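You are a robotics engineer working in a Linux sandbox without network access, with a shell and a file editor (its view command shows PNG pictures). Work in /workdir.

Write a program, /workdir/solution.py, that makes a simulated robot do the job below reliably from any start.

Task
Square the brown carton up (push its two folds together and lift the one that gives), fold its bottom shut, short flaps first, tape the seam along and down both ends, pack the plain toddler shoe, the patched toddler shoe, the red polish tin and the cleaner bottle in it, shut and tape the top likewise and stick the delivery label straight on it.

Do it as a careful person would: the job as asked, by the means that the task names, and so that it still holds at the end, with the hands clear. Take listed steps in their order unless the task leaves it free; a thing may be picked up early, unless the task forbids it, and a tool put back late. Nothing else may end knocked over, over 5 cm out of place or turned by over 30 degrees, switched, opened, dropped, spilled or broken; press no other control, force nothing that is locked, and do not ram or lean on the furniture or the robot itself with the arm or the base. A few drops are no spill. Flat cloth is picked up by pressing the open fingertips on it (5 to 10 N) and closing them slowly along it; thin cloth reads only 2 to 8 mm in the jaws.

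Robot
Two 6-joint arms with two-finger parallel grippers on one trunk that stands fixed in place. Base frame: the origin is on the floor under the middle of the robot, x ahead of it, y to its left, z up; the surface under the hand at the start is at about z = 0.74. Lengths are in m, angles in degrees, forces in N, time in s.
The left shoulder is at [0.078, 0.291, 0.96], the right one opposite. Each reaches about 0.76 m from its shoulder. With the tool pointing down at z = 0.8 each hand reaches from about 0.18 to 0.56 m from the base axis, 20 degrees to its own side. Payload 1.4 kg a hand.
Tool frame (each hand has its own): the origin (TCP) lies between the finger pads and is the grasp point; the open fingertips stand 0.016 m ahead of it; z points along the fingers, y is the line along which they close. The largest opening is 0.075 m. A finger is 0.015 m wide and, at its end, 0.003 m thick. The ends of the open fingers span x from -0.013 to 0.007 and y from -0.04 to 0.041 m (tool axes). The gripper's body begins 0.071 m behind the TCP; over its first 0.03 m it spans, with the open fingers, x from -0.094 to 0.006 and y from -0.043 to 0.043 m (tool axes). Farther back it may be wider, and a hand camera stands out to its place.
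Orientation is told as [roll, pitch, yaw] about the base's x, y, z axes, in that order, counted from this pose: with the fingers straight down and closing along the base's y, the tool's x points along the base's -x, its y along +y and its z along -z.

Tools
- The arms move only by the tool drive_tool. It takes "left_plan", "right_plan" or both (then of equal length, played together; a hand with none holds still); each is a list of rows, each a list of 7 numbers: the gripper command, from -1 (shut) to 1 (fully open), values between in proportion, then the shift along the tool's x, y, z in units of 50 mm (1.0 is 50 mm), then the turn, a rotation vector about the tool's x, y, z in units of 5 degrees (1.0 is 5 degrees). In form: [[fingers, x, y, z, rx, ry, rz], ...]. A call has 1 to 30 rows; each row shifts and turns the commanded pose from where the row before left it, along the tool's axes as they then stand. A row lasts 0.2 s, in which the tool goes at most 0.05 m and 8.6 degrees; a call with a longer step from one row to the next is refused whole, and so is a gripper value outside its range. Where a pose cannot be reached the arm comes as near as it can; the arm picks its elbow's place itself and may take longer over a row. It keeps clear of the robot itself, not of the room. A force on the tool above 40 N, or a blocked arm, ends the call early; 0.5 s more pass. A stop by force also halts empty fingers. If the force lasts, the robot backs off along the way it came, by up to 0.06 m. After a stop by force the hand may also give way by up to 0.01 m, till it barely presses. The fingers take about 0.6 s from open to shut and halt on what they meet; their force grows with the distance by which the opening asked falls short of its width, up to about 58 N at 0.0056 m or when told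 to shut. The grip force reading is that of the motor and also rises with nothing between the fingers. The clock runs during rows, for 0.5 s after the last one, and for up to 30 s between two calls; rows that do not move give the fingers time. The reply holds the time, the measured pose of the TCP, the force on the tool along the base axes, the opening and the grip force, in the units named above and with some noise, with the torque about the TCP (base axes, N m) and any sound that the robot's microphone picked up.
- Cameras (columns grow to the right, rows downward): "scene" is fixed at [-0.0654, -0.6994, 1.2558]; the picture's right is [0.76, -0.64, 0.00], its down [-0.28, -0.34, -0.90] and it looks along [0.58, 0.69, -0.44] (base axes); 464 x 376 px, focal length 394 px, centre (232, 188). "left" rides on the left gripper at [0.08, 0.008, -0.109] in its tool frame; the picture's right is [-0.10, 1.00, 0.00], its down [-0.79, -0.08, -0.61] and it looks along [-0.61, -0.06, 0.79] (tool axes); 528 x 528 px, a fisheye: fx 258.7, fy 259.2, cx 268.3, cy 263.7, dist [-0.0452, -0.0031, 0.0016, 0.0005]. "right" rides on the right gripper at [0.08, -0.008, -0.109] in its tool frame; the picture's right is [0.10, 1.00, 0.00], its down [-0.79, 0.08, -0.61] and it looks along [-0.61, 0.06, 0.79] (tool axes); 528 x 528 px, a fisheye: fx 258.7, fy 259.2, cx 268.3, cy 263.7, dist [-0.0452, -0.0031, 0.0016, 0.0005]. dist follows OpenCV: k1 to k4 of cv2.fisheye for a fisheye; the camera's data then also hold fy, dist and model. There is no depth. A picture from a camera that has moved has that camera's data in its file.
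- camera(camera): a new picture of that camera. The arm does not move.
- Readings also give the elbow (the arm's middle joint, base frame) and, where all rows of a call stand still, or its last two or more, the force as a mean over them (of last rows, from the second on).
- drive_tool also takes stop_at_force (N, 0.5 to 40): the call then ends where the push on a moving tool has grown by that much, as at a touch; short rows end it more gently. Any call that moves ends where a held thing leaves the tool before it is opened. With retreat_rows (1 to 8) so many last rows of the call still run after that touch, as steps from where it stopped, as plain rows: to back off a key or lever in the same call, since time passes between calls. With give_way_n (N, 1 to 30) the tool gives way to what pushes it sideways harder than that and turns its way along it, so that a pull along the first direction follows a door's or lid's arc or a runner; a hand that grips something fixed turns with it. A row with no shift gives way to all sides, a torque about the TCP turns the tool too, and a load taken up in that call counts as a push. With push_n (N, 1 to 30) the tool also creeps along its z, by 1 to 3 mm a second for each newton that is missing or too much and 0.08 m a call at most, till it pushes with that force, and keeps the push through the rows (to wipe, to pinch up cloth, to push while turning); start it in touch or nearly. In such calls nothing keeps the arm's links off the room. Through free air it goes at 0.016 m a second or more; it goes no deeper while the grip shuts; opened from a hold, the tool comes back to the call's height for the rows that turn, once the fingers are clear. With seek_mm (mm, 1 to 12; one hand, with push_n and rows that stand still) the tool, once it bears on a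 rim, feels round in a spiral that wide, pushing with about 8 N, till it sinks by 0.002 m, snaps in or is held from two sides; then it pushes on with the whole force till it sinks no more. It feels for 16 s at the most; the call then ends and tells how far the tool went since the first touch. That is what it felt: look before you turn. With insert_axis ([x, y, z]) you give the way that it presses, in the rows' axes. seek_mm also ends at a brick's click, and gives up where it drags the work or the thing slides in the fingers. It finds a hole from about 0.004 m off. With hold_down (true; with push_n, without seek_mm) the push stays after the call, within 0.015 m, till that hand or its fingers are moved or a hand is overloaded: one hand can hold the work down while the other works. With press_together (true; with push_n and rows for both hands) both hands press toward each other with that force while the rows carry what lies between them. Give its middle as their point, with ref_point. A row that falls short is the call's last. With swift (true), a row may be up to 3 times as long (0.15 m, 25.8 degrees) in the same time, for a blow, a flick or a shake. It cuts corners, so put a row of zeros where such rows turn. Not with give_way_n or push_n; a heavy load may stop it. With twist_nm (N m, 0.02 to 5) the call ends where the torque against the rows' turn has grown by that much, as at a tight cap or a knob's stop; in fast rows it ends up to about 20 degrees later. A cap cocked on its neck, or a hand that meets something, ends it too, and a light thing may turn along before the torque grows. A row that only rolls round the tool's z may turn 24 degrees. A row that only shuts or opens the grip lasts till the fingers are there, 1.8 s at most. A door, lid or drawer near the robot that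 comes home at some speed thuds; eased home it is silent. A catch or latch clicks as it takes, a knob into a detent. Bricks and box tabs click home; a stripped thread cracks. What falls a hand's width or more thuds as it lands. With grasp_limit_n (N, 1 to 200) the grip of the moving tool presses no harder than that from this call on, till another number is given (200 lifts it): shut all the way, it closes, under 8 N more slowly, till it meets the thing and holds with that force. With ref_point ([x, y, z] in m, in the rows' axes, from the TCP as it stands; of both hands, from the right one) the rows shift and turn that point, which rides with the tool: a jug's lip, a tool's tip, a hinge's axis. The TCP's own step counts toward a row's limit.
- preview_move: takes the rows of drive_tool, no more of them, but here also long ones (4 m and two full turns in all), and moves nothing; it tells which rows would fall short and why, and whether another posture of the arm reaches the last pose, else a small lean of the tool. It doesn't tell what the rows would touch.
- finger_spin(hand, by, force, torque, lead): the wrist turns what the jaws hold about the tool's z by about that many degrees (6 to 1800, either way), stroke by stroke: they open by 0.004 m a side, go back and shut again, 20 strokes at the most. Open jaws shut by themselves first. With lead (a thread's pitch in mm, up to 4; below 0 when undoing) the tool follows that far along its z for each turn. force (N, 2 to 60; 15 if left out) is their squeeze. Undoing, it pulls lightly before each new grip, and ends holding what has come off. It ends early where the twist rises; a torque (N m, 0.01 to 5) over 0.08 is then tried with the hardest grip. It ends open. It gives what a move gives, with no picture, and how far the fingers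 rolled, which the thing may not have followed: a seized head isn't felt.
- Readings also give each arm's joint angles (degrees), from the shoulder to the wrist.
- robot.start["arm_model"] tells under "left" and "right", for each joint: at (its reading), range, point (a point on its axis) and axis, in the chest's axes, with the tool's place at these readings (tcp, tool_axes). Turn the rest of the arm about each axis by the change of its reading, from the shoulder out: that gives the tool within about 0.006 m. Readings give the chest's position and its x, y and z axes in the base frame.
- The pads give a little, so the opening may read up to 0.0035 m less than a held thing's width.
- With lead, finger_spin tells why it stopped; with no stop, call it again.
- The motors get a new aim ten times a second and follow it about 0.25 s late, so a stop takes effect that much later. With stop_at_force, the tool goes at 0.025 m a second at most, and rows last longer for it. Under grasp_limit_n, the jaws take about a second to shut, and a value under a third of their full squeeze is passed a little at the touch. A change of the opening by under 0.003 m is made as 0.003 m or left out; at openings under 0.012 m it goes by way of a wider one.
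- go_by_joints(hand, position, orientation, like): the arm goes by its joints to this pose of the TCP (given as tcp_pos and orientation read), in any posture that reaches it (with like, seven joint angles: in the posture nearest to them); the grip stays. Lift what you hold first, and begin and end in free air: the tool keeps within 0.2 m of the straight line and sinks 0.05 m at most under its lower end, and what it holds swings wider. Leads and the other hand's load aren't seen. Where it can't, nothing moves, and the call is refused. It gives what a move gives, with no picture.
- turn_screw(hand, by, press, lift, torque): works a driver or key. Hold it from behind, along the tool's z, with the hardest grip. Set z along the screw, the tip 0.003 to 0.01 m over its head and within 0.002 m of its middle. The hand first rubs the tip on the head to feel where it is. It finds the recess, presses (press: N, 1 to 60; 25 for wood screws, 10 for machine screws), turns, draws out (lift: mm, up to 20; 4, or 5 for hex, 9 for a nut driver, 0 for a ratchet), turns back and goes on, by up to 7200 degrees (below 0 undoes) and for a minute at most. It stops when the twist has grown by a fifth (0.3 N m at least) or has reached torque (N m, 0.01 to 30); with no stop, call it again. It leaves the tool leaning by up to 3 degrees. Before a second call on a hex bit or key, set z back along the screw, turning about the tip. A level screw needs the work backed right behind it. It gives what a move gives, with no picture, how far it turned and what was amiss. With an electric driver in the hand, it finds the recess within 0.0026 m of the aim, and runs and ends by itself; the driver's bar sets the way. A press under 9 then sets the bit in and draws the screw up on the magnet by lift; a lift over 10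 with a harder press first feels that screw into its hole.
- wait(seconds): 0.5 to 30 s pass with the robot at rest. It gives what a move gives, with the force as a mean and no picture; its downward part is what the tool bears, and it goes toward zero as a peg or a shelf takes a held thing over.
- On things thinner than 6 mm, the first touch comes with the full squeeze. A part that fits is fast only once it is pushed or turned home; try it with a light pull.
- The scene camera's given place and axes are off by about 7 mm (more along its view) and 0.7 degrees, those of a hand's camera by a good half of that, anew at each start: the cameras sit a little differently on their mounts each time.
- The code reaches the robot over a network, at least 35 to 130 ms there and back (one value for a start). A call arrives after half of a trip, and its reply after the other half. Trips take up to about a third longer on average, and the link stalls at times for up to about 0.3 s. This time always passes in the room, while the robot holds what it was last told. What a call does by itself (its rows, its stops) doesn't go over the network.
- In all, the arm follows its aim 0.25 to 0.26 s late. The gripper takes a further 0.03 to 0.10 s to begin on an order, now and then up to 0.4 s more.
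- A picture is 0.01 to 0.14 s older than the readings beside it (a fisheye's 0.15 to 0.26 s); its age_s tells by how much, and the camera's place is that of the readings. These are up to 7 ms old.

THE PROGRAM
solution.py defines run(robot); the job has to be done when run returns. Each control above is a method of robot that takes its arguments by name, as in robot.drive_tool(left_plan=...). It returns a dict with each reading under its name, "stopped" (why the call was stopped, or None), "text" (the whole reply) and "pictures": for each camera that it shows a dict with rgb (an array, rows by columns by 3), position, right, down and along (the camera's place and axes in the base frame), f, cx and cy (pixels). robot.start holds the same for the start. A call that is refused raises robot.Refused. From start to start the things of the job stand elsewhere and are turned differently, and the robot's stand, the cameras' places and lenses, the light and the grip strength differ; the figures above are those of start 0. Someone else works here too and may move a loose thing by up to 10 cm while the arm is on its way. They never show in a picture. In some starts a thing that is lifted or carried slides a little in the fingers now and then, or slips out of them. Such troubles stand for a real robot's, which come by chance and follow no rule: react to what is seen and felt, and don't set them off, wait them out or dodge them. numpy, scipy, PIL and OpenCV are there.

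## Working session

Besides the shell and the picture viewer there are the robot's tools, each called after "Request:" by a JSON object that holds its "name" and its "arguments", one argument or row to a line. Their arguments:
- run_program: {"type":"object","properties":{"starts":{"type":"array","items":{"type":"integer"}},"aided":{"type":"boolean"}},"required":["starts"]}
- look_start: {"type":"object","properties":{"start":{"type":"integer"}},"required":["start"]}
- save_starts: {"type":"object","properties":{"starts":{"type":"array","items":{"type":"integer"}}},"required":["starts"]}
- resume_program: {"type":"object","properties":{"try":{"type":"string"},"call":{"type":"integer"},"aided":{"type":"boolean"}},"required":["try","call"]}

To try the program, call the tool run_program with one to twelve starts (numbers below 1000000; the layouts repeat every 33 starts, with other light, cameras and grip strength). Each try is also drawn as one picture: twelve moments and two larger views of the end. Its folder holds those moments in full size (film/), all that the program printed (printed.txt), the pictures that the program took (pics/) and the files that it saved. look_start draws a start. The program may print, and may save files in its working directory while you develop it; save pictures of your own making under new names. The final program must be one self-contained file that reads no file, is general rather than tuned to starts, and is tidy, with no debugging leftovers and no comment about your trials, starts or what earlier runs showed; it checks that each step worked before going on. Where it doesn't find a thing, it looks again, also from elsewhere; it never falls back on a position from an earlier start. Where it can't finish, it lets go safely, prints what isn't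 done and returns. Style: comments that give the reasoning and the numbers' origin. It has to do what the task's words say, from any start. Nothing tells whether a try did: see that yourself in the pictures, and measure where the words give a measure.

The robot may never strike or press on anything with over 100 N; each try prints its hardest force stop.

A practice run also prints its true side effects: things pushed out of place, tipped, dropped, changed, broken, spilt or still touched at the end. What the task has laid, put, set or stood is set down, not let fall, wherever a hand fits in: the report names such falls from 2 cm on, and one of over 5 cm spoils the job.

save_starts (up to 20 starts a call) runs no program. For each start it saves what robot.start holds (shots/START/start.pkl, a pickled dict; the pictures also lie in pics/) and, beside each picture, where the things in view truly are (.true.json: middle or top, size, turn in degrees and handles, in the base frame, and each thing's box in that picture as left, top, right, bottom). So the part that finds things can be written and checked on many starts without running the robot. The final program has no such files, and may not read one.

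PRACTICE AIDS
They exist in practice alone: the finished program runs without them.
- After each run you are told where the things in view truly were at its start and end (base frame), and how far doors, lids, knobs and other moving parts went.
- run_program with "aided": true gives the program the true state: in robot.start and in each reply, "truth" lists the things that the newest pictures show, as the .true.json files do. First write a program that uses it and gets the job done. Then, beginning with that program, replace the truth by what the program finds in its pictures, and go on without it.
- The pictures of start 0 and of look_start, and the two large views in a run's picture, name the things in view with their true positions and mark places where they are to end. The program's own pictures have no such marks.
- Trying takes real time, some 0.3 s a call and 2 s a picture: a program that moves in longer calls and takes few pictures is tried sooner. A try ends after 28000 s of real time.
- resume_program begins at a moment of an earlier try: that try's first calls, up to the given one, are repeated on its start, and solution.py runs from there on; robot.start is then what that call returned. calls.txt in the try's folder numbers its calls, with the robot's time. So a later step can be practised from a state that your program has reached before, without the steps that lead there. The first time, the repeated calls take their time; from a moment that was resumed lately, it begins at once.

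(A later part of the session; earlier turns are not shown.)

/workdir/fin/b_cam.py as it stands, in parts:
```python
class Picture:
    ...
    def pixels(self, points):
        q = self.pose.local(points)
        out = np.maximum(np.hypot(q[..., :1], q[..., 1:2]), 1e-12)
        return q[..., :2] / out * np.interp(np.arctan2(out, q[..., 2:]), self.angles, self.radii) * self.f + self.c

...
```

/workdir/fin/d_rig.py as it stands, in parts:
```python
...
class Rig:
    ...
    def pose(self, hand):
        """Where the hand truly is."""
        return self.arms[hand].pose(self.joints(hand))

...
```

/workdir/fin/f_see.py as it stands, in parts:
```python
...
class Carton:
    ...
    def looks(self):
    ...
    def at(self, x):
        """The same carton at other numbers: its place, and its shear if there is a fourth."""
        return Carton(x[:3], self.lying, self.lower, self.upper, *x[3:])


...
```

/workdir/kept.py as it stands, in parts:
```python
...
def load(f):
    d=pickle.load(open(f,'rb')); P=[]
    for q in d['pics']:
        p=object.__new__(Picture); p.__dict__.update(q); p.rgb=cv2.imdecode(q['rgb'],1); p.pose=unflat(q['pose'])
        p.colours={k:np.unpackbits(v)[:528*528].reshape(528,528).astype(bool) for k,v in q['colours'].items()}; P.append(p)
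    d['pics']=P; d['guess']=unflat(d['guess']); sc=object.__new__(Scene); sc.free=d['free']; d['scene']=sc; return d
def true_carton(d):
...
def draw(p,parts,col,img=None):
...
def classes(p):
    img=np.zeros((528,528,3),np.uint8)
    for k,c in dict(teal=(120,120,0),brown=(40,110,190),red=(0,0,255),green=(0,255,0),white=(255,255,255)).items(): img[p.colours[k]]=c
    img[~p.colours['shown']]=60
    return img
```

```bash
cd /workdir; cat fin/j_seal.py fin/k_job.py; cat dev/spy.py
```

```text
def on_flap(hinge, inward, r, angle, radius, gap, corner, push):
    """The hand with axes r and a fingertip's corner on the outer face of a flap that is folded in by an angle."""
    c, s = cs(angle)
    out = UP * s - inward * c
    return tipped(hinge + radius * (UP * c + inward * s) + (0.004 + gap) * out, r, corner).pressing(-push * out)


def flap_angle(rig, hand, corner, hinge, inward):
    """The angle of the flap under the fingertip."""
    arm = rig.pose(hand).at(corner) - hinge
    return math.degrees(math.atan2(arm @ inward, arm[2])) + 3


def fold_short(scene):
    """Both short flaps at once, so that the pushes cancel. They spring back by 60 degrees, so they are taken to 150."""
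    rig, carton = scene.rig, scene.carton
    box = carton.frame()
    inward = {h: -SIDE[h] * box.r[:, 0] for h in HANDS}
    hinge = {h: box.at((LONG * SIDE[h], -0.008, carton.below + WALL - 0.004)) for h in HANDS}

    def finger(h, skew, angle, push=0.0):
        # The ramp of the fingers bears down on the flap's edge: a level push would shear the carton flat.
        lean = np.interp(angle, (0, 15, 30, 60, 90, 120, 135, 150, 165), (12, 14, 18, 27, 30, 27, 23, 17, 8))
        ahead = np.interp(angle, (30, 60, 90, 150), (40, 33, 24, 18))
        along = -(UP * cs(ahead)[0] + box.r[:, 1] * cs(ahead)[1]) * cs(lean)[0] + inward[h] * cs(lean)[1]
        corner = RAMP_END + (EDGE_END - RAMP_END) * np.interp(angle, (100, 125), (0, 1))
        return on_flap(hinge[h], inward[h], tool_axes(along, -inward[h]) @ rot_z(skew), angle, np.interp(angle, (90, 120), (0.064, 0.058)),
                       np.interp(angle, (0, 15, 30), (0.01, 0.006, 0)), corner, push)

    def fold(*steps, speed=0.03):
        rig.move(speed=speed, rest=2, **{h: [finger(h, skew[h], *step) for step in steps] for h in HANDS})
        angles = [flap_angle(rig, h, EDGE_END, hinge[h], inward[h]) for h in HANDS]
        watch(np.round(angles))  # dev
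        return np.mean(angles)

    skew = {h: best((0, 10, 20, 30, -10), lambda k: 0.3 + margin(h, *(finger(h, k, a) for a in (0, 60, 90, 150))) / 16, "reach the short flaps")
            for h in HANDS}
    rig.fingers(left=0, right=0)
    rig.approach(**{h: finger(h, skew[h], 0).shifted(-0.03 * inward[h] + 0.01 * UP) for h in HANDS})
    rig.settle(*HANDS)
    for steps in (((0, 0), (15, 0), (30, 1)), ((45, 2),), ((60, 3),), ((75, 3), (90, 3)), ((105, 3), (120, 3)), ((135, 3), (145, 3))):
        aim, reached = steps[-1][0], fold(*steps)
        if reached < aim - 20:
            raise Trouble("the short flaps jam")
    while reached < 147.5 and aim < 160:
        aim += np.clip(149 - reached, 2, 6)
        reached = fold((aim, 3))
    rig.wait(15)  # the creases creep, which is worth another 10 degrees
    fold(*((angle,) for angle in (135, 120, 105, 90, 70)), speed=0.06)
    rig.move(speed=0.06, **{h: finger(h, skew[h], 45).shifted(0.065 * UP - 0.05 * inward[h]) for h in HANDS})
    scene.set_carton(Carton(carton.place, False, carton.lower, HALF_SHUT))
    rig.park("left")
    scene.locate_carton("right")
    if reached < 140:
        raise Trouble("the short flaps have not gone in")


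def holding(box, top, up=0.0, push=0.0):
    """The open left hand across the seam, a finger on each long flap."""
    return (box @ tipped(vec(0.015, 0, top + up), leaning(180, 48), EDGE_END)).pressing(-push * UP)


def fold_long(scene):
    """Folds both long flaps down and leaves the left hand holding them, for they would spring back by 45 degrees.

    The two pushes lie in one line and the right hand is open, with two points on its flap: else the carton spins.
    """
    rig, carton = scene.rig, scene.carton
    box, top = carton.frame(), carton.below + WALL + 0.002
    s, f = box.r[:, 0], box.r[:, 1]
    axes = {"left": box.r @ rot(vec(1, 0, 0), 12) @ leaning(180, 56), "right": box.r @ leaning(-90, 46)}
    corner = {"left": EDGE_END, "right": RAMP_END}

    def hinge(h, angle):
        return box.at((np.interp(angle, (60, 90), (0, 0.015 if h == "left" else -0.03)), -SHORT * SIDE[h], top - 0.002))

    def finger(h, angle, push=0.0, gap=0.0):
        return on_flap(hinge(h, angle), f * SIDE[h], axes[h], angle, 0.064, np.interp(angle, (0, 30, 90), (0.004, 0.001, -0.002)) + gap, corner[h], push)

    log("   long margins", {h: [round(margin(h, finger(h, a))) for a in (0, 45, 90)] for h in HANDS})
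    rig.fingers(left=0, right=0.07)
    rig.approach(**{h: finger(h, 0, gap=0.03) for h in HANDS})
    rig.move(speed=0.08, **{h: finger(h, 0, gap=0.012) for h in HANDS})
    rig.settle(*HANDS)
    for steps in (((0, 0), (4, 2), (15, 5), (30, 6)), ((45, 6), (60, 6)), ((75, 6), (90, 7))):
        rig.move(speed=0.03, rest=2, **{h: [finger(h, *step) for step in steps] for h in HANDS})
        angles = [flap_angle(rig, h, corner[h], hinge(h, 90), f * SIDE[h]) for h in HANDS]
        log("   angles", np.round(angles))
    if min(angles) < 75:
        raise Trouble("the long flaps have not gone down")
    rig.grip["right"] = -1.0
    rig.move(speed=0.04, right=finger("right", 90, 7).shifted(-0.03 * s))
    for share in (0, 0.33, 0.66, 1):  # one left finger stays on its flap while the other crosses the seam
        rig.grip["left"] = 0.062 * share / 0.0375 - 1
        rig.move(speed=0.05, left=holding(box, top, 0.003, 4).shifted(-0.031 * (1 - share) * f))
    rig.move(speed=0.04, rest=2, left=holding(box, top, 0, 16))
    rig.move(speed=0.06, right=finger("right", 90, gap=0.03).shifted(-0.04 * s))
    scene.hold = box
    scene.set_carton(Carton(carton.place, False, carton.lower, SHUT))
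    scene.locate_carton("right")


def tape(scene):
    """One stroke of the gun: up the right end, along the seam, down the left end, and a tilt that cuts the tape.

    The corners are felt for, by where the roller gets to. The tape only sticks under 7 N or more.
    """
    rig, box, top = scene.rig, scene.carton.frame(), scene.carton.height() - 0.0005
    grip = take(scene, "right", "gun", lambda at: GUN_WORK)
    s, end = box.r[:, 0], OUTSIDE[0] + ROLLER_RADIUS

    def gun(along, up, slope, ahead=0.0, down=0.0):
        """The roller's place from the top's middle, the handle's slope over the way ahead, and the push."""
        nose, back = -(s * cs(slope)[0] + UP * cs(slope)[1]), UP * cs(slope)[0] - s * cs(slope)[1]
        frame = tipped(box.at((along, 0, top + up)), np.column_stack([nose, back, cross(nose, back)]), ROLLER)
        return (frame @ grip.pose).pressing(ahead * s - down * UP)

    def roll(*steps):
        rig.move(speed=0.025, spin=15, rest=1, right=[gun(*step) for step in steps])
        at = box.local((rig.pose("right") @ grip.pose.inverse()).at(ROLLER)) - top * UP
        log("   roll", np.round(steps[-1], 3).tolist(), np.round(1000 * at))
        return at[0], at[2]

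    def aside(up, push=0.0):
        """The shut left fingers on the far flap, beside the gun's track: they keep the carton from sliding."""
        r = tool_axes(vec(-1.25, 0.78, -1), rot_z(8) @ vec(1, 0, 0))
        return (box @ tipped(vec(0.055, -0.063, top + up), r, EDGE_END)).pressing(-push * UP)

    rig.travel("right", gun(-end - 0.035, -0.06, 102), speed=0.15)
    rig.settle("right")
    near, up = roll((-end, -0.06, 102), (-end, -0.06, 102, 8), (-end, -0.02, 102, 8, -2))
    for rise in np.arange(-0.015, 0.035, 0.005):
        along, up = roll((-end, rise, 102, 5, -2))
        if along > near + 0.007:
            break
    along, lid = roll((near + 0.018, up + 0.002, 98, 2, 1), (near + 0.028, up - 0.002, 95, 2, 6), (near + 0.036, up - 0.002, 92, 2, 10))
    # The roller keeps the flaps shut now, and the left hand gets out of its way.
    rig.move(speed=0.06, left=[holding(scene.hold, top, 0, 6), holding(scene.hold, top, 0.025)])
    rig.fingers(left=0)
    rig.move(speed=0.06, left=[aside(0.025), aside(0), aside(0, 14)])
    far = near + 2 * end
    along, lid = roll((-0.05, lid, 78, 2, 10), (0.03, lid, 62, 2, 10), (far - 0.045, lid, 50, 2, 10))
    for beyond in np.arange(-0.035, 0.02, 0.005):
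        along, up = roll((far + beyond, lid, 45, 1, 7))
        if up < lid - 0.004:
            break
    far, low = along - 0.002, lid - 0.068
    roll((far + 0.002, lid - 0.012, 38, 0, 3), (far, lid - 0.018, 36, -3, 2), (far, lid - 0.02, 35, -8, 2), (far, low, 35, -8, 2))
    roll((far, low, 42, -6), (far, low, 54, -6))  # the blade meets the tape at 50 degrees
    roll((far, low, 50), (far + 0.037, low + 0.005, 50))
    rig.move(speed=0.06, left=[aside(0), aside(0.03)])
    rig.park("left")
    set_down(scene, "right", scene.rest)


def label_axes(pitch, skew, side):
    """In the label's frame: jaws above and below it, pointing along it and down by `pitch`, the camera to one side."""
    return rot(vec(0, 1, 0), pitch) @ rot_z(skew) @ tool_axes(vec(1, 0, 0), vec(0, side, 0))


def stick_label(scene):
    """The left hand draws the label by its free end and lays it on the near flap; the right one presses it on."""
    rig = scene.rig
    rig.park("left")
    carton = scene.locate_carton("right")
    goal = carton.frame() @ Pose((0, 0.043, carton.height()), rot_z(180))
    end = vec(-0.039, 0, 0)  # the fingertips' place on the label, 18 mm in from its end
    laying = ((-0.036, 0.1, 15), (-0.032, 0.06, 14), (-0.034, 0.04, 14), (-0.038, 0.025, 16), (-0.039, 0.015, 22))

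    def drawing(feeder, pitch, skew, side):
        pinch = tipped(end + 0.075 * UP, label_axes(pitch, skew, side))
        return [feeder @ pinch.shifted(vec(x, 0, z)) for x, z in ((-0.04, 0), (0, 0), (-0.02, 0.005), (-0.05, 0.015), (-0.1, 0.06))]

    def laid(x, up, pitch):
        return goal @ tipped(vec(x, 0, up), label_axes(pitch, *how[1:]))

    def presser(x, y, up=0.0, push=0.0):
        return (goal @ tipped(vec(x, y, up), leaning(132, 36), EDGE_END)).pressing(-push * UP)

    def merit(option):
        lay = [goal @ tipped(vec(x, 0, up), label_axes(pitch, *option[1:])) for x, up, pitch in laying]
        return min(rig.ease("left", drawing(feeder, *option), 0.024, "label"), margin("left", *lay) / 8)

    rig.park("right")
    feeder = scene.locate("label", "left")
    rig.fingers(left=0.024, right=0)
    for _ in range(4):
        how = best(itertools.product((22, 30, 38, 46), (0, -10, 10, -20, 20, -30, 30), (1, -1)), merit, "reach the label")
        rig.travel("left", drawing(feeder, *how)[0])
        rig.settle("left")
        was, feeder = feeder, scene.locate("label", "left", [scene.look("left")])
        if np.linalg.norm(drawing(feeder, *how)[0].p - rig.goal["left"].p) < 0.012:
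            feeder = was
            break
    way = drawing(feeder, *how)
    rig.move(speed=0.04, left=way[1])
    rig.settle("left")
    rig.fingers(rows=6, left=0)
    rig.move(speed=0.04, left=way[2:])
    rig.load["left"] = Load(placed(tipped(end, label_axes(0, *how[1:])).inverse(), block_balls(Pose((0, 0, 0)), (0.057, 0.038, 0.015))))
    rig.travel("left", laid(*laying[0]), speed=0.15)
    rig.settle("left")
    rig.move(speed=0.03, rest=2, left=[laid(*step) for step in laying[1:]])
    rig.load["left"] = NO_LOAD
    rig.travel("right", presser(0.045, 0, 0.03))
    rig.move(speed=0.04, right=[presser(0.045, 0), presser(0.045, 0, 0, 6), presser(0.02, 0, 0, 6)])
    rig.fingers(left=0.016)
    rig.move(speed=0.04, left=[laid(-0.07, 0.015, 22), laid(-0.13, 0.04, 22)])
    rig.move(speed=0.05, right=[presser(0.02, 0), presser(0.02, 0, 0.02)])
    rig.park("left")
    for x, y in itertools.product((0.045, 0.0, -0.025, -0.047), (0, 0.027, -0.027)):  # dabs: a stroke would drag the carton along
        rig.move(speed=0.06, right=[presser(x, y, 0.02), presser(x, y), presser(x, y, 0, 6), presser(x, y), presser(x, y, 0.02)])
    log("   label", peek("label", goal))


def put_gun_back(scene):
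    if np.linalg.norm(level(*scene.places["gun"]).p - scene.home.p) > 0.01 or abs(wrap(scene.places["gun"][2] - heading(scene.home.r[:, 0]))) > 5:
        scene.rig.park("left")
        carry(scene, "right", "gun", list(places_near(scene.home, 0.01, 0.01, (0, -8, 8))))


# Each step: what it does, the function and its further arguments, and how many steps to go back if it fails.
STEPS = (("look round", (Scene.survey,), 0),
         ("put the tape gun aside", (put_gun_aside,), 0),
         ("put the goods aside", (put_goods_aside,), 0),
         ("slide the flat carton into reach", (slide_flat,), 0),
         ("square the carton up", (square_up,), 1),
         ("stand it bottom up", (stand_up, FIRST_STAND), 0),
         ("fold the short bottom flaps", (fold_short,), 0),
         ("bring it between the hands", (shift, SEALING), 0),
         ("fold the long bottom flaps", (fold_long,), 0),
         ("tape the bottom", (tape,), 1),
         ("tip the carton over", (tip_over,), 0),
         ("stand it upright", (stand_up, PACKING), 0),
         *((f"pack the {name}", (pack, name), 0) for name in GOODS),
         ("bring the carton between the hands", (shift, SEALING), 0),
         ("fold the short top flaps", (fold_short,), 0),
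         ("set it straight again", (shift, SEALING), 0),
         ("fold the long top flaps", (fold_long,), 0),
         ("tape the top", (tape,), 1),
         ("stick the label on", (stick_label,), 0),
         ("put the tape gun back", (put_gun_back,), 0),
         ("take the hands away", (lambda scene: scene.rig.park(*HANDS),), 0))


def let_go(scene):
    """After a setback: puts down what is held, draws the hands back and parks them."""
    rig = scene.rig
    for h in HANDS:
        rig.load[h] = rig.load[h] if scene.held[h] else NO_LOAD
    if not any(scene.held.values()):
        rig.fingers(**{h: max(rig.opening(h) + 0.012, 0.02) for h in HANDS})
    rig.move(speed=0.05, **{h: clear_of(rig.pose(h), 0.03) for h in HANDS})
    rig.park(*HANDS)


def run(robot):
    robot = spied(robot)  # dev
    scene, done, setbacks = Scene(Rig(robot)), 0, collections.Counter()
    done = resumed(scene)  # dev
    while done < len(STEPS):
        what, (step, *arguments), back = STEPS[done]
        if checkpoint(scene, done): return  # dev
        try:
            step(scene, *arguments)
            done += 1
        except (Trouble, robot.Refused) as trouble:
            print(f"Trying to {what}: {trouble}")
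            if halted(scene, trouble): return  # dev
            setbacks[done] += 1
            let_go(scene)
            if setbacks[done] > 2:
                print("Not done:", "; ".join(what for what, _, _ in STEPS[done:]))
                return
            done -= back


# ---- development only ----
import pickle, zlib, time, traceback
np.set_printoptions(precision=4, suppress=True, linewidth=200)
LOG = open("log.txt", "w"); STATES = {}; SPY = None
def log(*a): print(*a, file=LOG, flush=True)
def flat(x):
    n = type(x).__name__
    if n in ("Load", "Grip"): return {"__nt": n, "v": [flat(v) for v in x]}
    if n in ("Pose", "Arm", "Carton", "Rig", "Scene"): return {"__cls": n, "v": {k: flat(v) for k, v in x.__dict__.items() if k not in ("robot", "reply")}}
    if isinstance(x, dict): return {k: flat(v) for k, v in x.items()}
    if isinstance(x, (list, tuple)): return type(x)(flat(v) for v in x)
    return x
def unflat(x):
    if isinstance(x, dict) and "__nt" in x: return globals()[x["__nt"]](*[unflat(v) for v in x["v"]])
    if isinstance(x, dict) and "__cls" in x:
        o = object.__new__(globals()[x["__cls"]]); o.__dict__.update(unflat(x["v"])); return o
    if isinstance(x, dict): return {k: unflat(v) for k, v in x.items()}
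    if isinstance(x, (list, tuple)): return type(x)(unflat(v) for v in x)
    return x
class Spy:
    def __init__(s, robot):
        s.robot, s.start, s.Refused, s.n, s.truth, s.now, s.rig, s.said = robot, robot.start, robot.Refused, 0, {}, {}, None, ""
        s.note(robot.start)
    def note(s, r):
        if r.get("truth"): s.now = {t["name"].replace("brown carton ", ""): t for t in r["truth"]}; s.truth.update(s.now)
    def angles(s):
        return " ".join("%s=%.0f" % ("".join(w[:2] if i == 0 else w[0] for i, w in enumerate(n.split())), t["now"]) for n, t in sorted(s.now.items()) if "now" in t and abs(t["now"]) > 3 and n not in ("back wall", "right wall"))
    def __getattr__(s, name):
        def call(**k):
            r = getattr(s.robot, name)(**k); s.n += 1; s.note(r)
            if name == "camera":
                log("#%d cam %s" % (s.n, k["camera"]), s.angles() if s.angles() != s.said else ""); s.said = s.angles()
            elif name != "wait":
                t = "#%d" % s.n
                for h in HANDS:
                    if h + "_plan" in k and s.rig:
                        t += " %s%s F%s o%.0f e%s" % (h[0].upper(), np.round(1000 * np.array(r[h + "_tcp_pos"])).astype(int).tolist(), np.round(r[h + "_ft_force"]).astype(int).tolist(), r[h + "_opening"] * 1000,
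                                                      np.round((r[h + "_tcp_pos"] - s.rig.aim[h].p) * 1000).astype(int).tolist())
                extra = [l for l in r["text"].split("\n") if not l.startswith(("clock", "left_", "right_", "chest", "left joints", "right joints", "truth"))]
                log(t.replace(", ", ","), *["!" + e[:150] for e in extra if e])
            return r
        return call
def spied(robot):
    global SPY
    SPY = Spy(robot)
    if RESUME: SPY.start = dict(SPY.start, pictures={h: dict(rgb=0, right=[1,0,0], down=[0,1,0], along=[0,0,1], position=[0,0,0], f=1, fy=1, cx=1, cy=1, dist=[0]) for h in HANDS})
    return SPY
def resumed(scene):
    rig = scene.rig; done = 0
    if RESUME:
        SPY.n, done, blob = RESUME; old = unflat(pickle.loads(zlib.decompress(blob)))
        rig.__dict__.update(old.__dict__.pop("rig").__dict__); scene.__dict__.update(old.__dict__)
    SPY.rig = rig; SPY.scene = scene; SPY.first = done
    return done
def checkpoint(scene, done):
    log("== %d %s  call %d t%.0f cpu%.0f" % (done, STEPS[done][0], SPY.n, scene.rig.reply["clock"], time.process_time()))
    STATES[SPY.n] = (SPY.n, done, zlib.compress(pickle.dumps(flat(scene)))); pickle.dump(STATES, open("states.pkl", "wb"))
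    if done == UNTIL and "dev_end" in globals(): dev_end(scene)
    return done == UNTIL
def halted(scene, trouble):
    log("TROUBLE", trouble, "|", " < ".join(f.name for f in traceback.extract_tb(trouble.__traceback__)[:0:-1] if f.name[0] != "<"))
    if HALT and not DRY:
        for c in ("scene", "left", "right"): SPY.camera(camera=c)
    return HALT
TRUE = {"plain shoe": "plain toddler shoe", "patched shoe": "patched toddler shoe", "tin": "red polish tin", "bottle": "cleaner bottle", "label": "delivery label"}
def true_place(name):
    T = SPY.now
    if name in TRUE and TRUE[name] in T: t = T[TRUE[name]]; return vec(*t["centre"][:2], t["yaw"] + 90), t["centre"][2], t.get("tilt", 0)
    if name == "gun" and "red tape gun" in T: t = T["red tape gun"]; return vec(*t["handles"][0][:2], t["yaw"]), t["handles"][0][2], t.get("tilt", 0)
    if name == "carton" and "brown carton" in T:
        t = T["brown carton"]; e = vec(*cs(t["yaw"])); return vec(*(t["centre"][:2] + 0.085 * e), t["yaw"]), 0, 0
    if name == "box" and "brown carton" in T and "back wall" in T:
        return vec(*(np.add(T["brown carton"]["centre"], T["back wall"]["centre"]) / 2)[:2], T["brown carton"]["yaw"]), 0, 0
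def compare(name, x):
    if x is None: return None
    x = x.place if name == "box" else x; t = true_place(name); out = "%.3f %.3f %.0f" % tuple(x)
    if t is None: return out
    d = x - t[0]; turn = 0 if name in ("tin", "bottle") else (d[2] + 90) % 180 - 90 if name == "box" else wrap(d[2])
    return out + " off %.0f %.0f %.0f" % (*d[:2] * 1000, turn) + (" tilt %s" % t[2] if t[2] > 3 else "")
def peek(name, frame):
    if not SPY.truth or DRY: return ""
    SPY.camera(camera="right"); t = true_place(name)
    return name if t is None else "%s %s turn %.0f tilt %s" % (name, np.round(1000 * frame.local((*t[0][:2], t[1]))), wrap(t[0][2] - heading(frame.r[:, 0])), t[2])
DRY = False
def watch(*what):
    if not SPY.truth or DRY: return
    SPY.camera(camera="scene"); t = SPY.now.get("brown carton")
    if t: log("   watch", *what, np.round(1000 * np.array(t["centre"])).astype(int).tolist(), "y%.0f t%s" % (t["yaw"], t.get("tilt", 0)))
def keep(name, pictures, guess, x):
    if DRY or not KEEP: return
    pics = [dict(rgb=cv2.imencode(".png", p.rgb)[1], pose=flat(p.pose), f=p.f, c=p.c, angles=p.angles, radii=p.radii, colours={k: np.packbits(v) for k, v in p.colours.items()}) for p in pictures]
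    pickle.dump(dict(name=name, pics=pics, guess=flat(guess), x=x, truth=SPY.now, free=SPY.scene.free), open("fit_%03d_%s.pkl" % (SPY.n, name.replace(" ", "_")), "wb"))
KEEP = True
```

```bash
cd /workdir; cat fin/h_goods.py; cat dry.py; cat dev/drypatch.py; cat lg.sh
```

```text
def tipped(place, r, corner=FINGERTIP):
    """The hand's pose with axes r that has a corner of its fingertips at a place."""
    return Pose(place - r @ corner, r)


def leaning(direction, lean):
    """Tool axes: fingers down, their ramp facing a direction, then pointing that way by `lean` degrees."""
    return rot_z(direction) @ rot(vec(0, 1, 0), -lean) @ FINGERS_DOWN


def clear_of(pose, by=0.06):
    """Where the hand comes from, and goes back to."""
    return pose.shifted(by * unit(UP - pose.r[:, 2]))


def best(options, merit, what):
    """The first option of full merit (1), else the best one; it needs more than 0."""
    found, most = None, 0.0
    for option in options:
        value = merit(option)
        if value > most:
            found, most = option, value
        if most >= 1:
            break
    if found is None:
        raise Trouble(f"no way is found to {what}")
    log("   best", what, found if not isinstance(found, Pose) and len(str(found)) < 60 else "", round(most, 2))
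    return found


# How a thing is held: the hand's pose in the thing's frame, the opening to come with, the least and the most
# that the jaws read on it, and their force.
Grip = collections.namedtuple("Grip", "pose opening widths force")
PAD = vec(-0.009, 0, 0)  # the pads' middle


def shoe_grip(side, ramp, lean):
    """A shoe's sides taper, and it slips from a grip across them. So one finger goes inside and pinches the collar;
    with the hand tilted by 13 degrees, as the collar is, the shoe stays level."""
    tip = vec(-0.043 if ramp == 0 else -0.037, 0.02 * side, 0.02)
    return Grip(tipped(tip, rot(vec(1, 0, 0), 13 * side) @ leaning(ramp, lean)), 0.029, (0.0012, 0.012), 35)


def round_grip(name, direction, lean):
    height, width = (0.02, 0.058) if name == "tin" else (0.05 if lean else 0.064, 0.038)
    return Grip(tipped(height * UP, leaning(direction, lean), PAD), 0.075, (width - 0.006, width + 0.003), 20)


# The gun is carried with the camera behind it. For taping the camera has to be on the nose's side, and the grip
# near the gun's weight, 4.5 N.
GUN_CARRY = Grip(Pose((0, 0, 0.031), leaning(0, 0)), 0.06, (0.015, 0.026), 200)
GUN_WORK = GUN_CARRY._replace(pose=Pose((0.035, 0, 0.029), leaning(180, 0)))
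ROLLER, ROLLER_RADIUS = vec(0.235, -0.035, 0.029), 0.0125


def all_grips(name):
    """The ways to hold a thing, the steadier ones first."""
    if name == "gun":
        return [GUN_CARRY, GUN_WORK] + [GUN_CARRY._replace(pose=tipped(0.028 * UP, leaning(0, lean), PAD)) for lean in (20, 35, 48)]
    if "shoe" in name:
        return [shoe_grip(side, ramp, lean) for lean in (0, 10, 20, 30) for ramp in (0, 180) for side in (1, -1)]
    return [round_grip(name, direction, lean) for lean in (0, 20, 35, 45, 52, 60) for direction in range(0, 360, 15)]


def grip_ease(scene, hand, name, at, grip):
    pose = at @ grip.pose
    return scene.rig.ease(hand, [pose, clear_of(pose)], grip.opening, name)


def take(scene, hand, name, choose):
    """Grips a thing and lifts it; `choose` gives the grip for the place where it is found. Returns that grip."""
    rig = scene.rig
    at = scene.locate(name, hand)
    for _ in range(5):
        grip = choose(at)
        rig.fingers(**{hand: grip.opening})
        rig.travel(hand, clear_of(at @ grip.pose))
        rig.settle(hand)
        # Someone may have moved it meanwhile: go on only if it is still before the fingers.
        at = scene.locate(name, hand, [scene.look(hand)])
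        pose = at @ grip.pose
        if np.linalg.norm(clear_of(pose).p - rig.goal[hand].p) < 0.012 and np.linalg.norm(turn_between(pose.r, rig.goal[hand].r)) < 10:
            break
    else:
        raise Trouble(f"the {name} does not stay in one place")
    rig.move(speed=0.05, rest=1, **{hand: [clear_of(pose), pose]})
    rig.fingers(rows=7, force=grip.force, **{hand: 0})
    check_grip(rig, hand, name, grip)
    scene.remove(name)
    inverse = grip.pose.inverse()
    rig.load[hand] = Load(placed(inverse, bulk_balls(THINGS[name], Pose((0, 0, 0)))))
    if name == "gun":
        rig.load[hand] = rig.load[hand]._replace(weight=4.5, middle=inverse.at((0.11, 0.015, 0.029)), point=inverse.at(ROLLER))
    scene.held[hand] = (name, grip)
    rig.move(speed=0.06, **{hand: pose.shifted(0.045 * UP)})
    check_grip(rig, hand, name, grip)
    return grip


def check_grip(rig, hand, name, grip):
    if not grip.widths[0] < rig.opening(hand) < grip.widths[1]:
        raise Trouble(f"the {name} is not in the {hand} hand as it should be")


def release(scene, hand, opening):
    scene.rig.load[hand], scene.held[hand] = NO_LOAD, None
    scene.rig.fingers(rows=4, **{hand: opening})


def set_down(scene, hand, to):
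    rig, (name, grip) = scene.rig, scene.held[hand]
    pose = to @ grip.pose
    rig.travel(hand, pose.shifted(0.04 * UP), speed=0.15)
    rig.settle(hand)
    check_grip(rig, hand, name, grip)
    rig.move(speed=0.06, **{hand: pose.shifted(0.012 * UP)})
    rig.load[hand] = rig.load[hand]._replace(weight=0.0)  # the table takes it over
    rig.move(speed=0.03, rest=2, **{hand: pose})
    scene.put(name, (*to.p[:2], heading(to.r[:, 0])))
    release(scene, hand, min(grip.opening, 0.022) if "shoe" in name else grip.opening)
    rig.move(speed=0.08, **{hand: clear_of(pose)})


def fits(scene, name, at, room):
    """Whether a thing can stand there: on the table, and with that much room to the other things."""
    balls = bulk_balls(THINGS[name], at)
    feet = balls[-len(balls) // 2:] if name == "gun" else balls  # the gun's handle may overhang
    return (np.all(scene.on_table(feet[:, :3] - vec(0.025, 0, 0)) & scene.on_table(feet[:, :3] + vec(0, 0.035, 0)))
            and scene.rig.room(balls, "table", name) > room)


def carry(scene, hand, name, places):
    """Brings a thing to the first of these places that the hand gets to with ease."""
    plan = {}

    def choose(at):
        def merit(grip):
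            ease = grip_ease(scene, hand, name, at, grip)
            if ease > 0:
                kind = tuple(np.round(grip.pose.r[2], 3)) if name in ("tin", "bottle") else id(grip)
                if kind not in arrivals:
                    arrivals[kind] = arrival(grip)
                ease = min(ease, arrivals[kind][0])
            return ease

        def arrival(grip):
            found = (0.0, None)
            for to in places:
                for turn in (0, 25, -25, 50, -50) if name in ("tin", "bottle") else (None,):
                    if turn is not None:  # a round thing may arrive turned any way
                        to = level(*to.p[:2], heading(to.p - arm_base(hand)) + turn - heading(-grip.pose.r[:, 0]))
                    found = max(found, (grip_ease(scene, hand, name, to, grip), to), key=lambda f: f[0])
                    if found[0] >= 1:
                        return found
            return found

        arrivals = {}
        grip = best(all_grips(name), merit, f"carry the {name}")
        plan["to"] = arrival(grip)[1]
        return grip

    take(scene, hand, name, choose)
    set_down(scene, hand, plan["to"])


def places_near(at, reach, step, turns):
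    """Places round one, the nearest first; 10 degrees of turn count as 1 cm."""
    steps = np.arange(-reach, reach + 1e-6, step)
    ways = sorted(itertools.product(steps, steps, turns), key=lambda w: math.hypot(w[0], w[1]) + abs(w[2]) / 1000)
    return (level(at.p[0] + x, at.p[1] + y, heading(at.r[:, 0]) + turn) for x, y, turn in ways)


def lowering(name):
    """How the right hand packs a thing: its grips, its way down in the carton's frame, and the opening that frees it.

    The floor is 228 by 158 mm. The shoes lie along the long walls, the tin at their heels, and the bottle stands
    in the lane between them. The hand is tilted toward the robot so that the wrist's motor clears the far flap.
    """
    def way(r, *steps):
        return [tipped(vec(s, f, z), rot(vec(1, 0, 0), -tilt) @ r) for s, f, z, tilt in steps]

    directions = sorted(range(-180, 180, 15), key=lambda d: abs(d - 20))
    if name == "plain shoe":
        return [shoe_grip(-1, 0, 0)], way(leaning(0, 0), (-0.025, -0.03, 0.255, 24), (-0.005, -0.045, 0.13, 27),
                                          (-0.005, -0.058, 0.05, 27), (-0.005, -0.0645, 0.039, 27)), 0.016
    if name == "patched shoe":
        return [shoe_grip(-1, 0, 0)], way(leaning(0, 0), (-0.025, -0.005, 0.255, 10), (-0.005, 0.008, 0.13, 7),
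                                          (-0.005, 0.02, 0.045, 3), (-0.005, 0.026, 0.03, 2)), 0.02
    if name == "tin":
        return [round_grip(name, d, 35) for d in directions], way(leaning(180, 35), (-0.068, 0, 0.24, 7), (-0.068, 0, 0.08, 7),
                                                                  (-0.072, -0.002, 0.03, 7), (-0.078, -0.002, 0.016, 7)), 0.068
    return [round_grip(name, d, 0) for d in directions], way(leaning(180, 0), (0.004, -0.01, 0.275, 14), (0.004, 0, 0.13, 4),
                                                             (0.004, 0, 0.07, 0), (0.004, 0, 0.057, 0)), 0.052


def pack(scene, name):
    """The left hand can't reach into the carton, nor the right one to the goods: the table between them is the relay."""
    rig, (grips, way, opening) = scene.rig, lowering(name)

    def ease(at):
        return max(grip_ease(scene, "right", name, at, grip) for grip in grips[:7])

    if ease(level(*scene.places[name])) < 0.6:
        rig.park("right")
        turns = (0, -15, 15, -30, 30, 45) if "shoe" in name else (0,)
        relays = (at for at in places_near(scene.spot(*RELAY), 0.06, 0.02, turns) if fits(scene, name, at, 0.02) and ease(at) > 0.8)
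        carry(scene, "left", name, list(itertools.islice(relays, 60)))
    rig.park("left")
    box = scene.locate_carton("right").frame()
    grip = take(scene, "right", name, lambda at: best(grips, lambda g: grip_ease(scene, "right", name, at, g), f"grip the {name}"))
    way = [box @ pose for pose in way]
    rig.travel("right", way[0], speed=0.15)
    rig.settle("right")
    check_grip(rig, "right", name, grip)
    rig.move(speed=0.06, right=way[1:-1])
    rig.move(speed=0.03, rest=1, right=way[-1])
    release(scene, "right", opening)
    rig.move(speed=0.08, right=[way[-1].shifted(-0.025 * way[-1].r[:, 2]), way[1], way[0]])
    log("   packed", peek(name, box))
# dry run of solution.py against an ideal robot, with the perception taken out: dry.py [state files or run dirs]
import pickle,sys,os,glob,time,numpy as np
src=open('/workdir/solution.py').read(); start0=pickle.load(open('/workdir/shots/0/start.pkl','rb'))
def one(R,tag,full=True):
    os.makedirs('/tmp/dry/'+tag,exist_ok=True); os.chdir('/tmp/dry/'+tag); t0=time.time()
    ns={}; exec(compile(src,'/workdir/solution.py','exec'),ns); g=type('G',(),{})(); g.__dict__=ns
    if R: ns['RESUME']=R
    ns['DRY']=ns['HALT']=True; ns['print']=lambda *a,**k: (print(*a,**k) if k else None); ns.pop('dev_end',None)
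    old=g.unflat(pickle.loads(g.zlib.decompress(ns['RESUME'][2])))
    class Fake:
        class Refused(Exception): pass
        def __init__(s): s.r=dict(start0,text='',stopped=None,truth=None); s.P=dict(old.rig.aim); s.show(); s.start=s.r
        def show(s):
            for h in g.HANDS: s.r[h+'_tcp_pos']=s.P[h].p; s.r[h+'_orientation']=g.to_rpy(s.P[h].r)
            return s.r
        def camera(s,**k): return s.r
        def wait(s,**k): return s.r
        def go_by_joints(s,**k): return s.r
        def drive_tool(s,**k):
            s.r=dict(s.r)
            for h in g.HANDS:
                for row in k.get(h+'_plan',[]):
                    row=np.array(row); assert np.linalg.norm(row[1:4])<=1 and np.linalg.norm(row[4:])<=8.6/5,row
                    s.P[h]=s.P[h]@g.Pose(row[1:4]*0.05,g.Rotation.from_rotvec(np.radians(row[4:]*5)).as_matrix()); s.r[h+'_opening']=(row[0]+1)*0.0375
            return s.show()
    g.Scene.look=lambda s,h: None; g.Scene.search=lambda s,n,p: s.put(n,s.places[n]) or True; g.Scene.fit_carton=lambda s,p,c,*a,**k: (c,1.0)
    ns['check_grip']=ns['check_flap']=lambda *a: None; ns['feel_table']=lambda *a: 0.0
    exec(open('/workdir/dev/drypatch.py').read(),ns)
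    cmd=g.Rig._command; over={}
    def command(s,h,goal):
        q=s.arms[h].readings(goal)
        if q is not None:
            o=max(np.max(g.JOINT_LO-q),np.max(q-g.JOINT_HI))
            if o>0: k=list(ns['STATES'].values())[-1][1]; over[k,h[0]]=max(over.get((k,h[0]),0),round(o,1))
        return cmd(s,h,goal)
    g.Rig._command=command
    play=g.Rig._play; near={}
    def _play(s,aims,o):
        r=play(s,aims,o); gap=g.gap_between(*[s.balls(h) for h in g.HANDS])
        if gap<0.012: k=list(ns['STATES'].values())[-1][1]; near[k]=min(near.get(k,99),round(1000*gap))
        return r
    g.Rig._play=_play
    try: g.run(Fake())
    except Exception: import traceback; traceback.print_exc(limit=-3)
    L=open('log.txt').read().split('\n'); step='';low=[]
    for l in L:
        if l.startswith('=='): step=l.split()[1]
        if l.startswith('   best') and float(l.split()[-1])<0.5: low.append(step+':'+l[8:])
        if l.startswith('TROUBLE'): low.append(step+':'+l)
    print(tag,'dry to step',step,'%.0fs'%(time.time()-t0),'over',' '.join('%d%s:%g'%(*k,v) for k,v in over.items()),'near',near,'|'.join(low),flush=True)
if __name__=='__main__':
    if len(sys.argv)==1: one(None,'resume')
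    for f in sys.argv[1:]:
        f=os.path.join('/workdir',f); S=pickle.load(open(f if f.endswith('.pkl') else f+'/states.pkl','rb'))
        one([v for v in S.values() if v[1]==1][0],os.path.basename(f).replace('.pkl',''))

#!/bin/bash
# lg.sh [run] [first step] [last step]: compact log; A=1 shows every call
r=$(ls -d runs/${1:-}* | tail -n 1); echo $r
awk -v a=${2:-0} -v b=${3:-99} '/^==/{n=$2} n>=a&&n<=b' $r/log.txt | { [ -n "$A" ] && cat || grep -vE '^#[0-9]+( [LR]\[[^!]*| cam [a-z]+ *|)$'; } | sed -E 's/  +/ /g; s/heard: //; s/\b0\././g' | grep -vE "${X:-^zzz}" | cut -c1-${W:-190}
```

```bash
cd /workdir; cat mont.py; cat > t_k.py <<'E'
from kept import *
ims=[]
for f in sys.argv[1:]:
    d=load(f); t=true_carton(d); g=d['guess']; print(f, 'fit',np.round(d['x'],4),'true',t, g.lying,g.lower,g.upper)
    for p in d['pics']:
        print('  cam',p.pose.p.round(3))
        a=draw(p,g.at(d['x']).looks(),(0,0,255))
        if t is not None: a=draw(p,g.at(t).looks(),(0,255,0),a)
        ims+= [a,classes(p)]
H=[np.hstack(ims[i:i+4]) for i in range(0,len(ims),4)]
cv2.imwrite('v/m1.png',np.vstack(H))
E
rm -f v/m1.png; python3 t_k.py runs/083_start7/fit_142_carton.pkl; ls runs/083_start7
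```

```text
import cv2,numpy as np,sys
def mont(ims,cols,out,scale=1.0,labels=None):
    ims=[cv2.resize(i,None,fx=scale,fy=scale,interpolation=cv2.INTER_AREA if scale<1 else cv2.INTER_CUBIC) for i in ims]
    h=max(i.shape[0] for i in ims); w=max(i.shape[1] for i in ims)
    rows=(len(ims)+cols-1)//cols
    M=np.zeros((rows*h,cols*w,3),np.uint8)
    for k,i in enumerate(ims):
        r,c=divmod(k,cols); M[r*h:r*h+i.shape[0],c*w:c*w+i.shape[1]]=i
        if labels: cv2.putText(M,str(labels[k]),(c*w+4,r*h+16),0,0.55,(0,255,255),2)
    cv2.imwrite(out,M)
runs/083_start7/fit_142_carton.pkl fit [  0.4042  -0.1685 107.25     0.375 ] true [  0.3965  -0.1775 108.       2.    ] False open open
  cam [ 0.147 -0.271  1.104]
  cam [ 0.149 -0.421  0.982]
calls.txt
film
film.png
fit_126_carton.pkl
fit_142_carton.pkl
fit_171_carton.pkl
log.txt
pics
printed.txt
solution.py
states.pkl
```

View /workdir/v/m1.png

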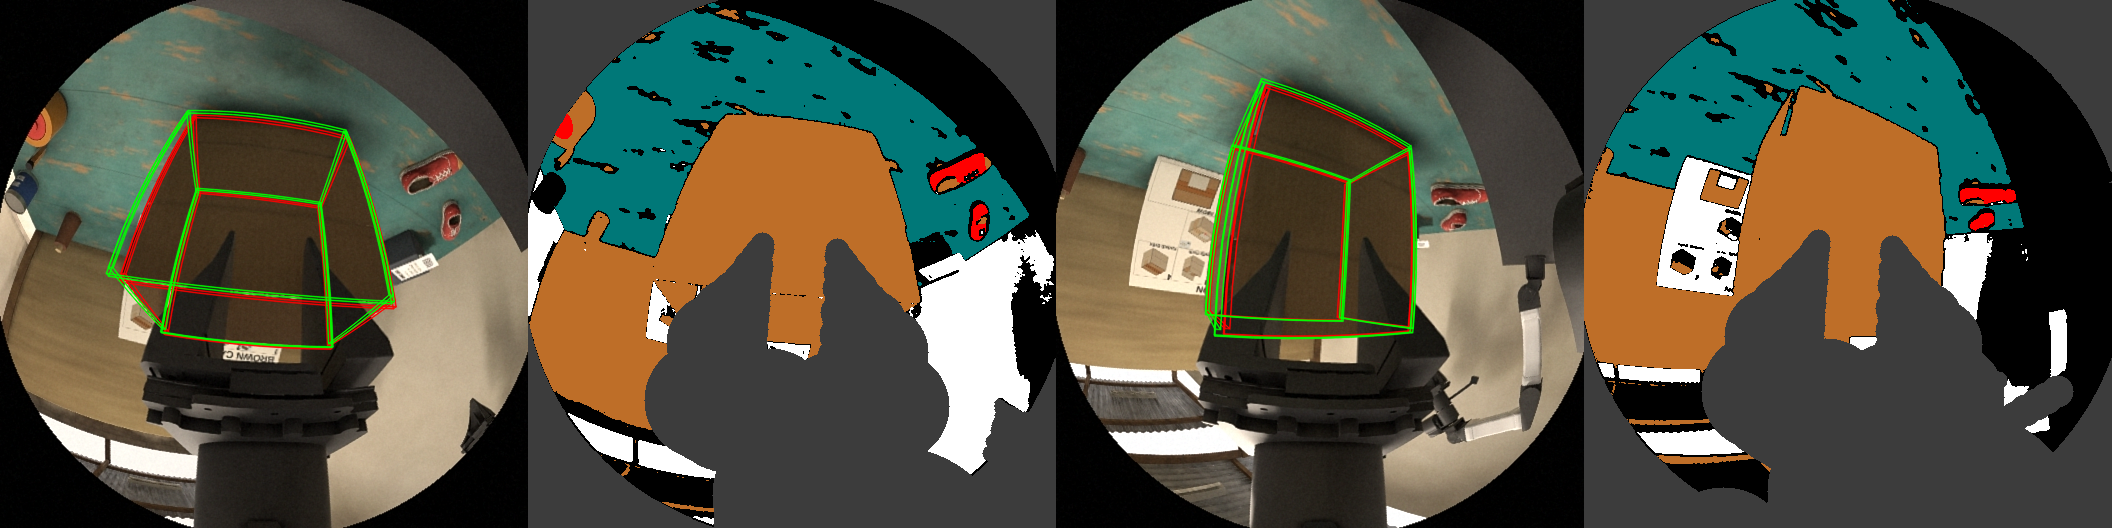

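```bash
cd /workdir; cat > t_k2.py <<'E'
from kept import *
ims=[]
d=load(sys.argv[1]); t=true_carton(d); g=d['guess']
print({k:(v.get('centre'),v.get('size'),v.get('yaw'),v.get('now'),v.get('tilt')) for k,v in d['truth'].items() if 'wall' in k or 'flap' in k or 'carton' in k})
for p in d['pics']:
    S=3
    big=cv2.resize(np.clip((p.rgb[...,::-1]/255.)**0.6*255,0,255).astype(np.uint8),None,fx=S,fy=S,interpolation=cv2.INTER_CUBIC)
    f,c=p.f,p.c; p.f=f*S; p.c=(c+0.5)*S-0.5
    for x,col in ((d['x'],(0,0,255)),(t,(0,255,0))):
        if x is None: continue
        for solids,_ in g.at(x).looks():
            for s in solids:
                for q in p.pixels(s): cv2.circle(big,tuple(np.round(q).astype(int).tolist()),2,col,-1)
    at=p.pixels(np.vstack(g.at(d['x']).looks()[0][0])); m=at.mean(0).astype(int)
    x0=np.clip(m[0]-480,0,528*S-960); y0=np.clip(m[1]-440,0,528*S-860)
    ims.append(big[y0:y0+860,x0:x0+960])
cv2.imwrite('v/m1.png',np.hstack(ims))
E
rm -f v/m1.png; python3 t_k2.py runs/083_start7/fit_142_carton.pkl
```

```text
{'brown carton': ([0.313, -0.201, 0.881], [0.24, 0.111, 0.004], -72.0, None, 90), 'front bottom flap': ([0.314, -0.201, 0.98], None, None, 0.2, None), 'right bottom flap': ([0.434, -0.293, 0.976], None, None, -0.0, None), 'right wall': ([0.434, -0.293, 0.881], None, None, 88.0, None), 'front top flap': ([0.314, -0.201, 0.783], None, None, 1.3, None), 'right top flap': ([0.434, -0.293, 0.787], None, None, -0.0, None), 'left bottom flap': ([0.36, -0.061, 0.976], None, None, 0.0, None), 'back bottom flap': ([0.479, -0.154, 0.98], None, None, 1.4, None), 'left wall': ([0.36, -0.061, 0.881], None, None, 88.0, None), 'back wall': ([0.48, -0.154, 0.881], None, None, 92.0, None)}
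```

View /workdir/v/m1.png

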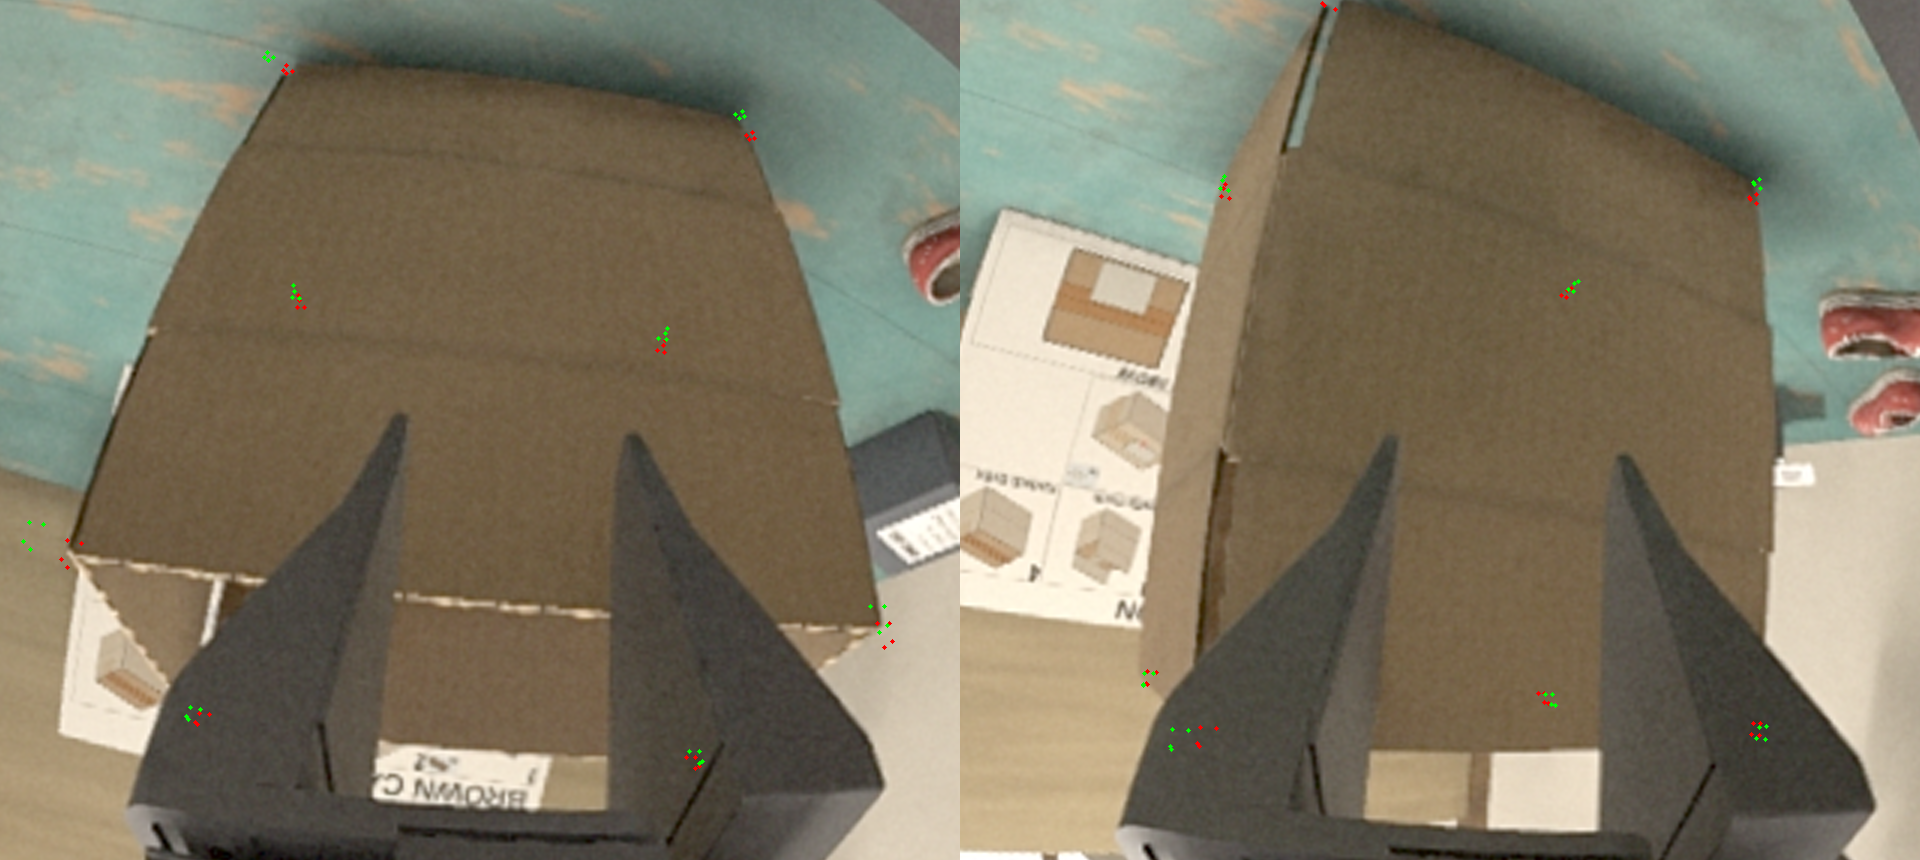

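```bash
cd /workdir; ./lg.sh 071_start7 0 3 | head -50; ./lg.sh 083 4 9 | grep -E "carton|TROUBLE|!" | head -30
```

```text
runs/071_start7
== 3 slide the flat carton into reach call 74 t117 cpu0
 search carton .326 -.218 -102 off 4 -4 1 q0.97
 best reach the flat carton 25 1
 best reach the flat carton 15 1
 search carton .436 -.282 -91 off 7 2 1 q0.94
== 4 square the carton up call 88 t145 cpu0
 carton .438 -.174 90 off 4 6 0 q0.85
 best stand the carton up -8 1.36
 carton .404 -.169 107 off 8 9 -1 q0.65
 carton .405 -.169 107 off 6 7 -1 q0.63
#185 R[232,-249,983] F[-1,-1,-3] o40 e[10,-10,23] !right hand out of reach, approached as far as the arm can: row 4 (row 4: the arm would meet the robot's body; short by .006 m and 2.0 degre
TROUBLE a move was stopped: a row fell short | _play < move < travel < views < carton_pictures < locate_carton < shift
```

```bash
cd /workdir; ls runs | tail -n 30 | tr '\n' ' '; for r in runs/069_start* runs/070_start*; do echo $r; grep -E "search|calibrate" $r/log.txt | sed -E 's/  +/ /g; s/search //' | cut -c1-110 | head -12; done 2>/dev/null | head -90
```

```text
059_start0 060_start0 061_start0 062_start0 063_start0 064_start0 065_start0 066_start0 067_start0 068_start13 068_start15 068_start19 068_start21 068_start31 068_start7 069_start7 070_start7 071_start7 072_start7 073_start7 074_start7 075_start7 076_start7 077_start7 078_start7 079_start7 080_start7 081_start7 082_start7 083_start7 runs/069_start7
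calibrate 1072 [190 141 188 203 159 51 123 178 152 118 102 60 60 62 61 159 109 28] miss 0.39 play 0.68 errors 
 gun 0.364 -0.518 10 off 9 3 1 q0.80
 carton 0.326 -0.215 -102 q0.86
 label 0.432 0.254 -16 off 2 2 1 q0.42
 plain shoe 0.299 0.272 418 off 2 2 -0 q0.55
 patched shoe 0.230 0.091 156 off -1 0 2 q0.49
 tin 0.565 0.114 0 off 2 3 0 q0.83
 bottle 0.458 0.103 0 off 2 1 0 q1.06
 gun 0.364 -0.520 10 off 9 1 1 q0.72
 gun 0.362 -0.519 10 off 7 2 1 q0.86
 carton 0.326 -0.218 -102 q0.79
runs/070_start7
```

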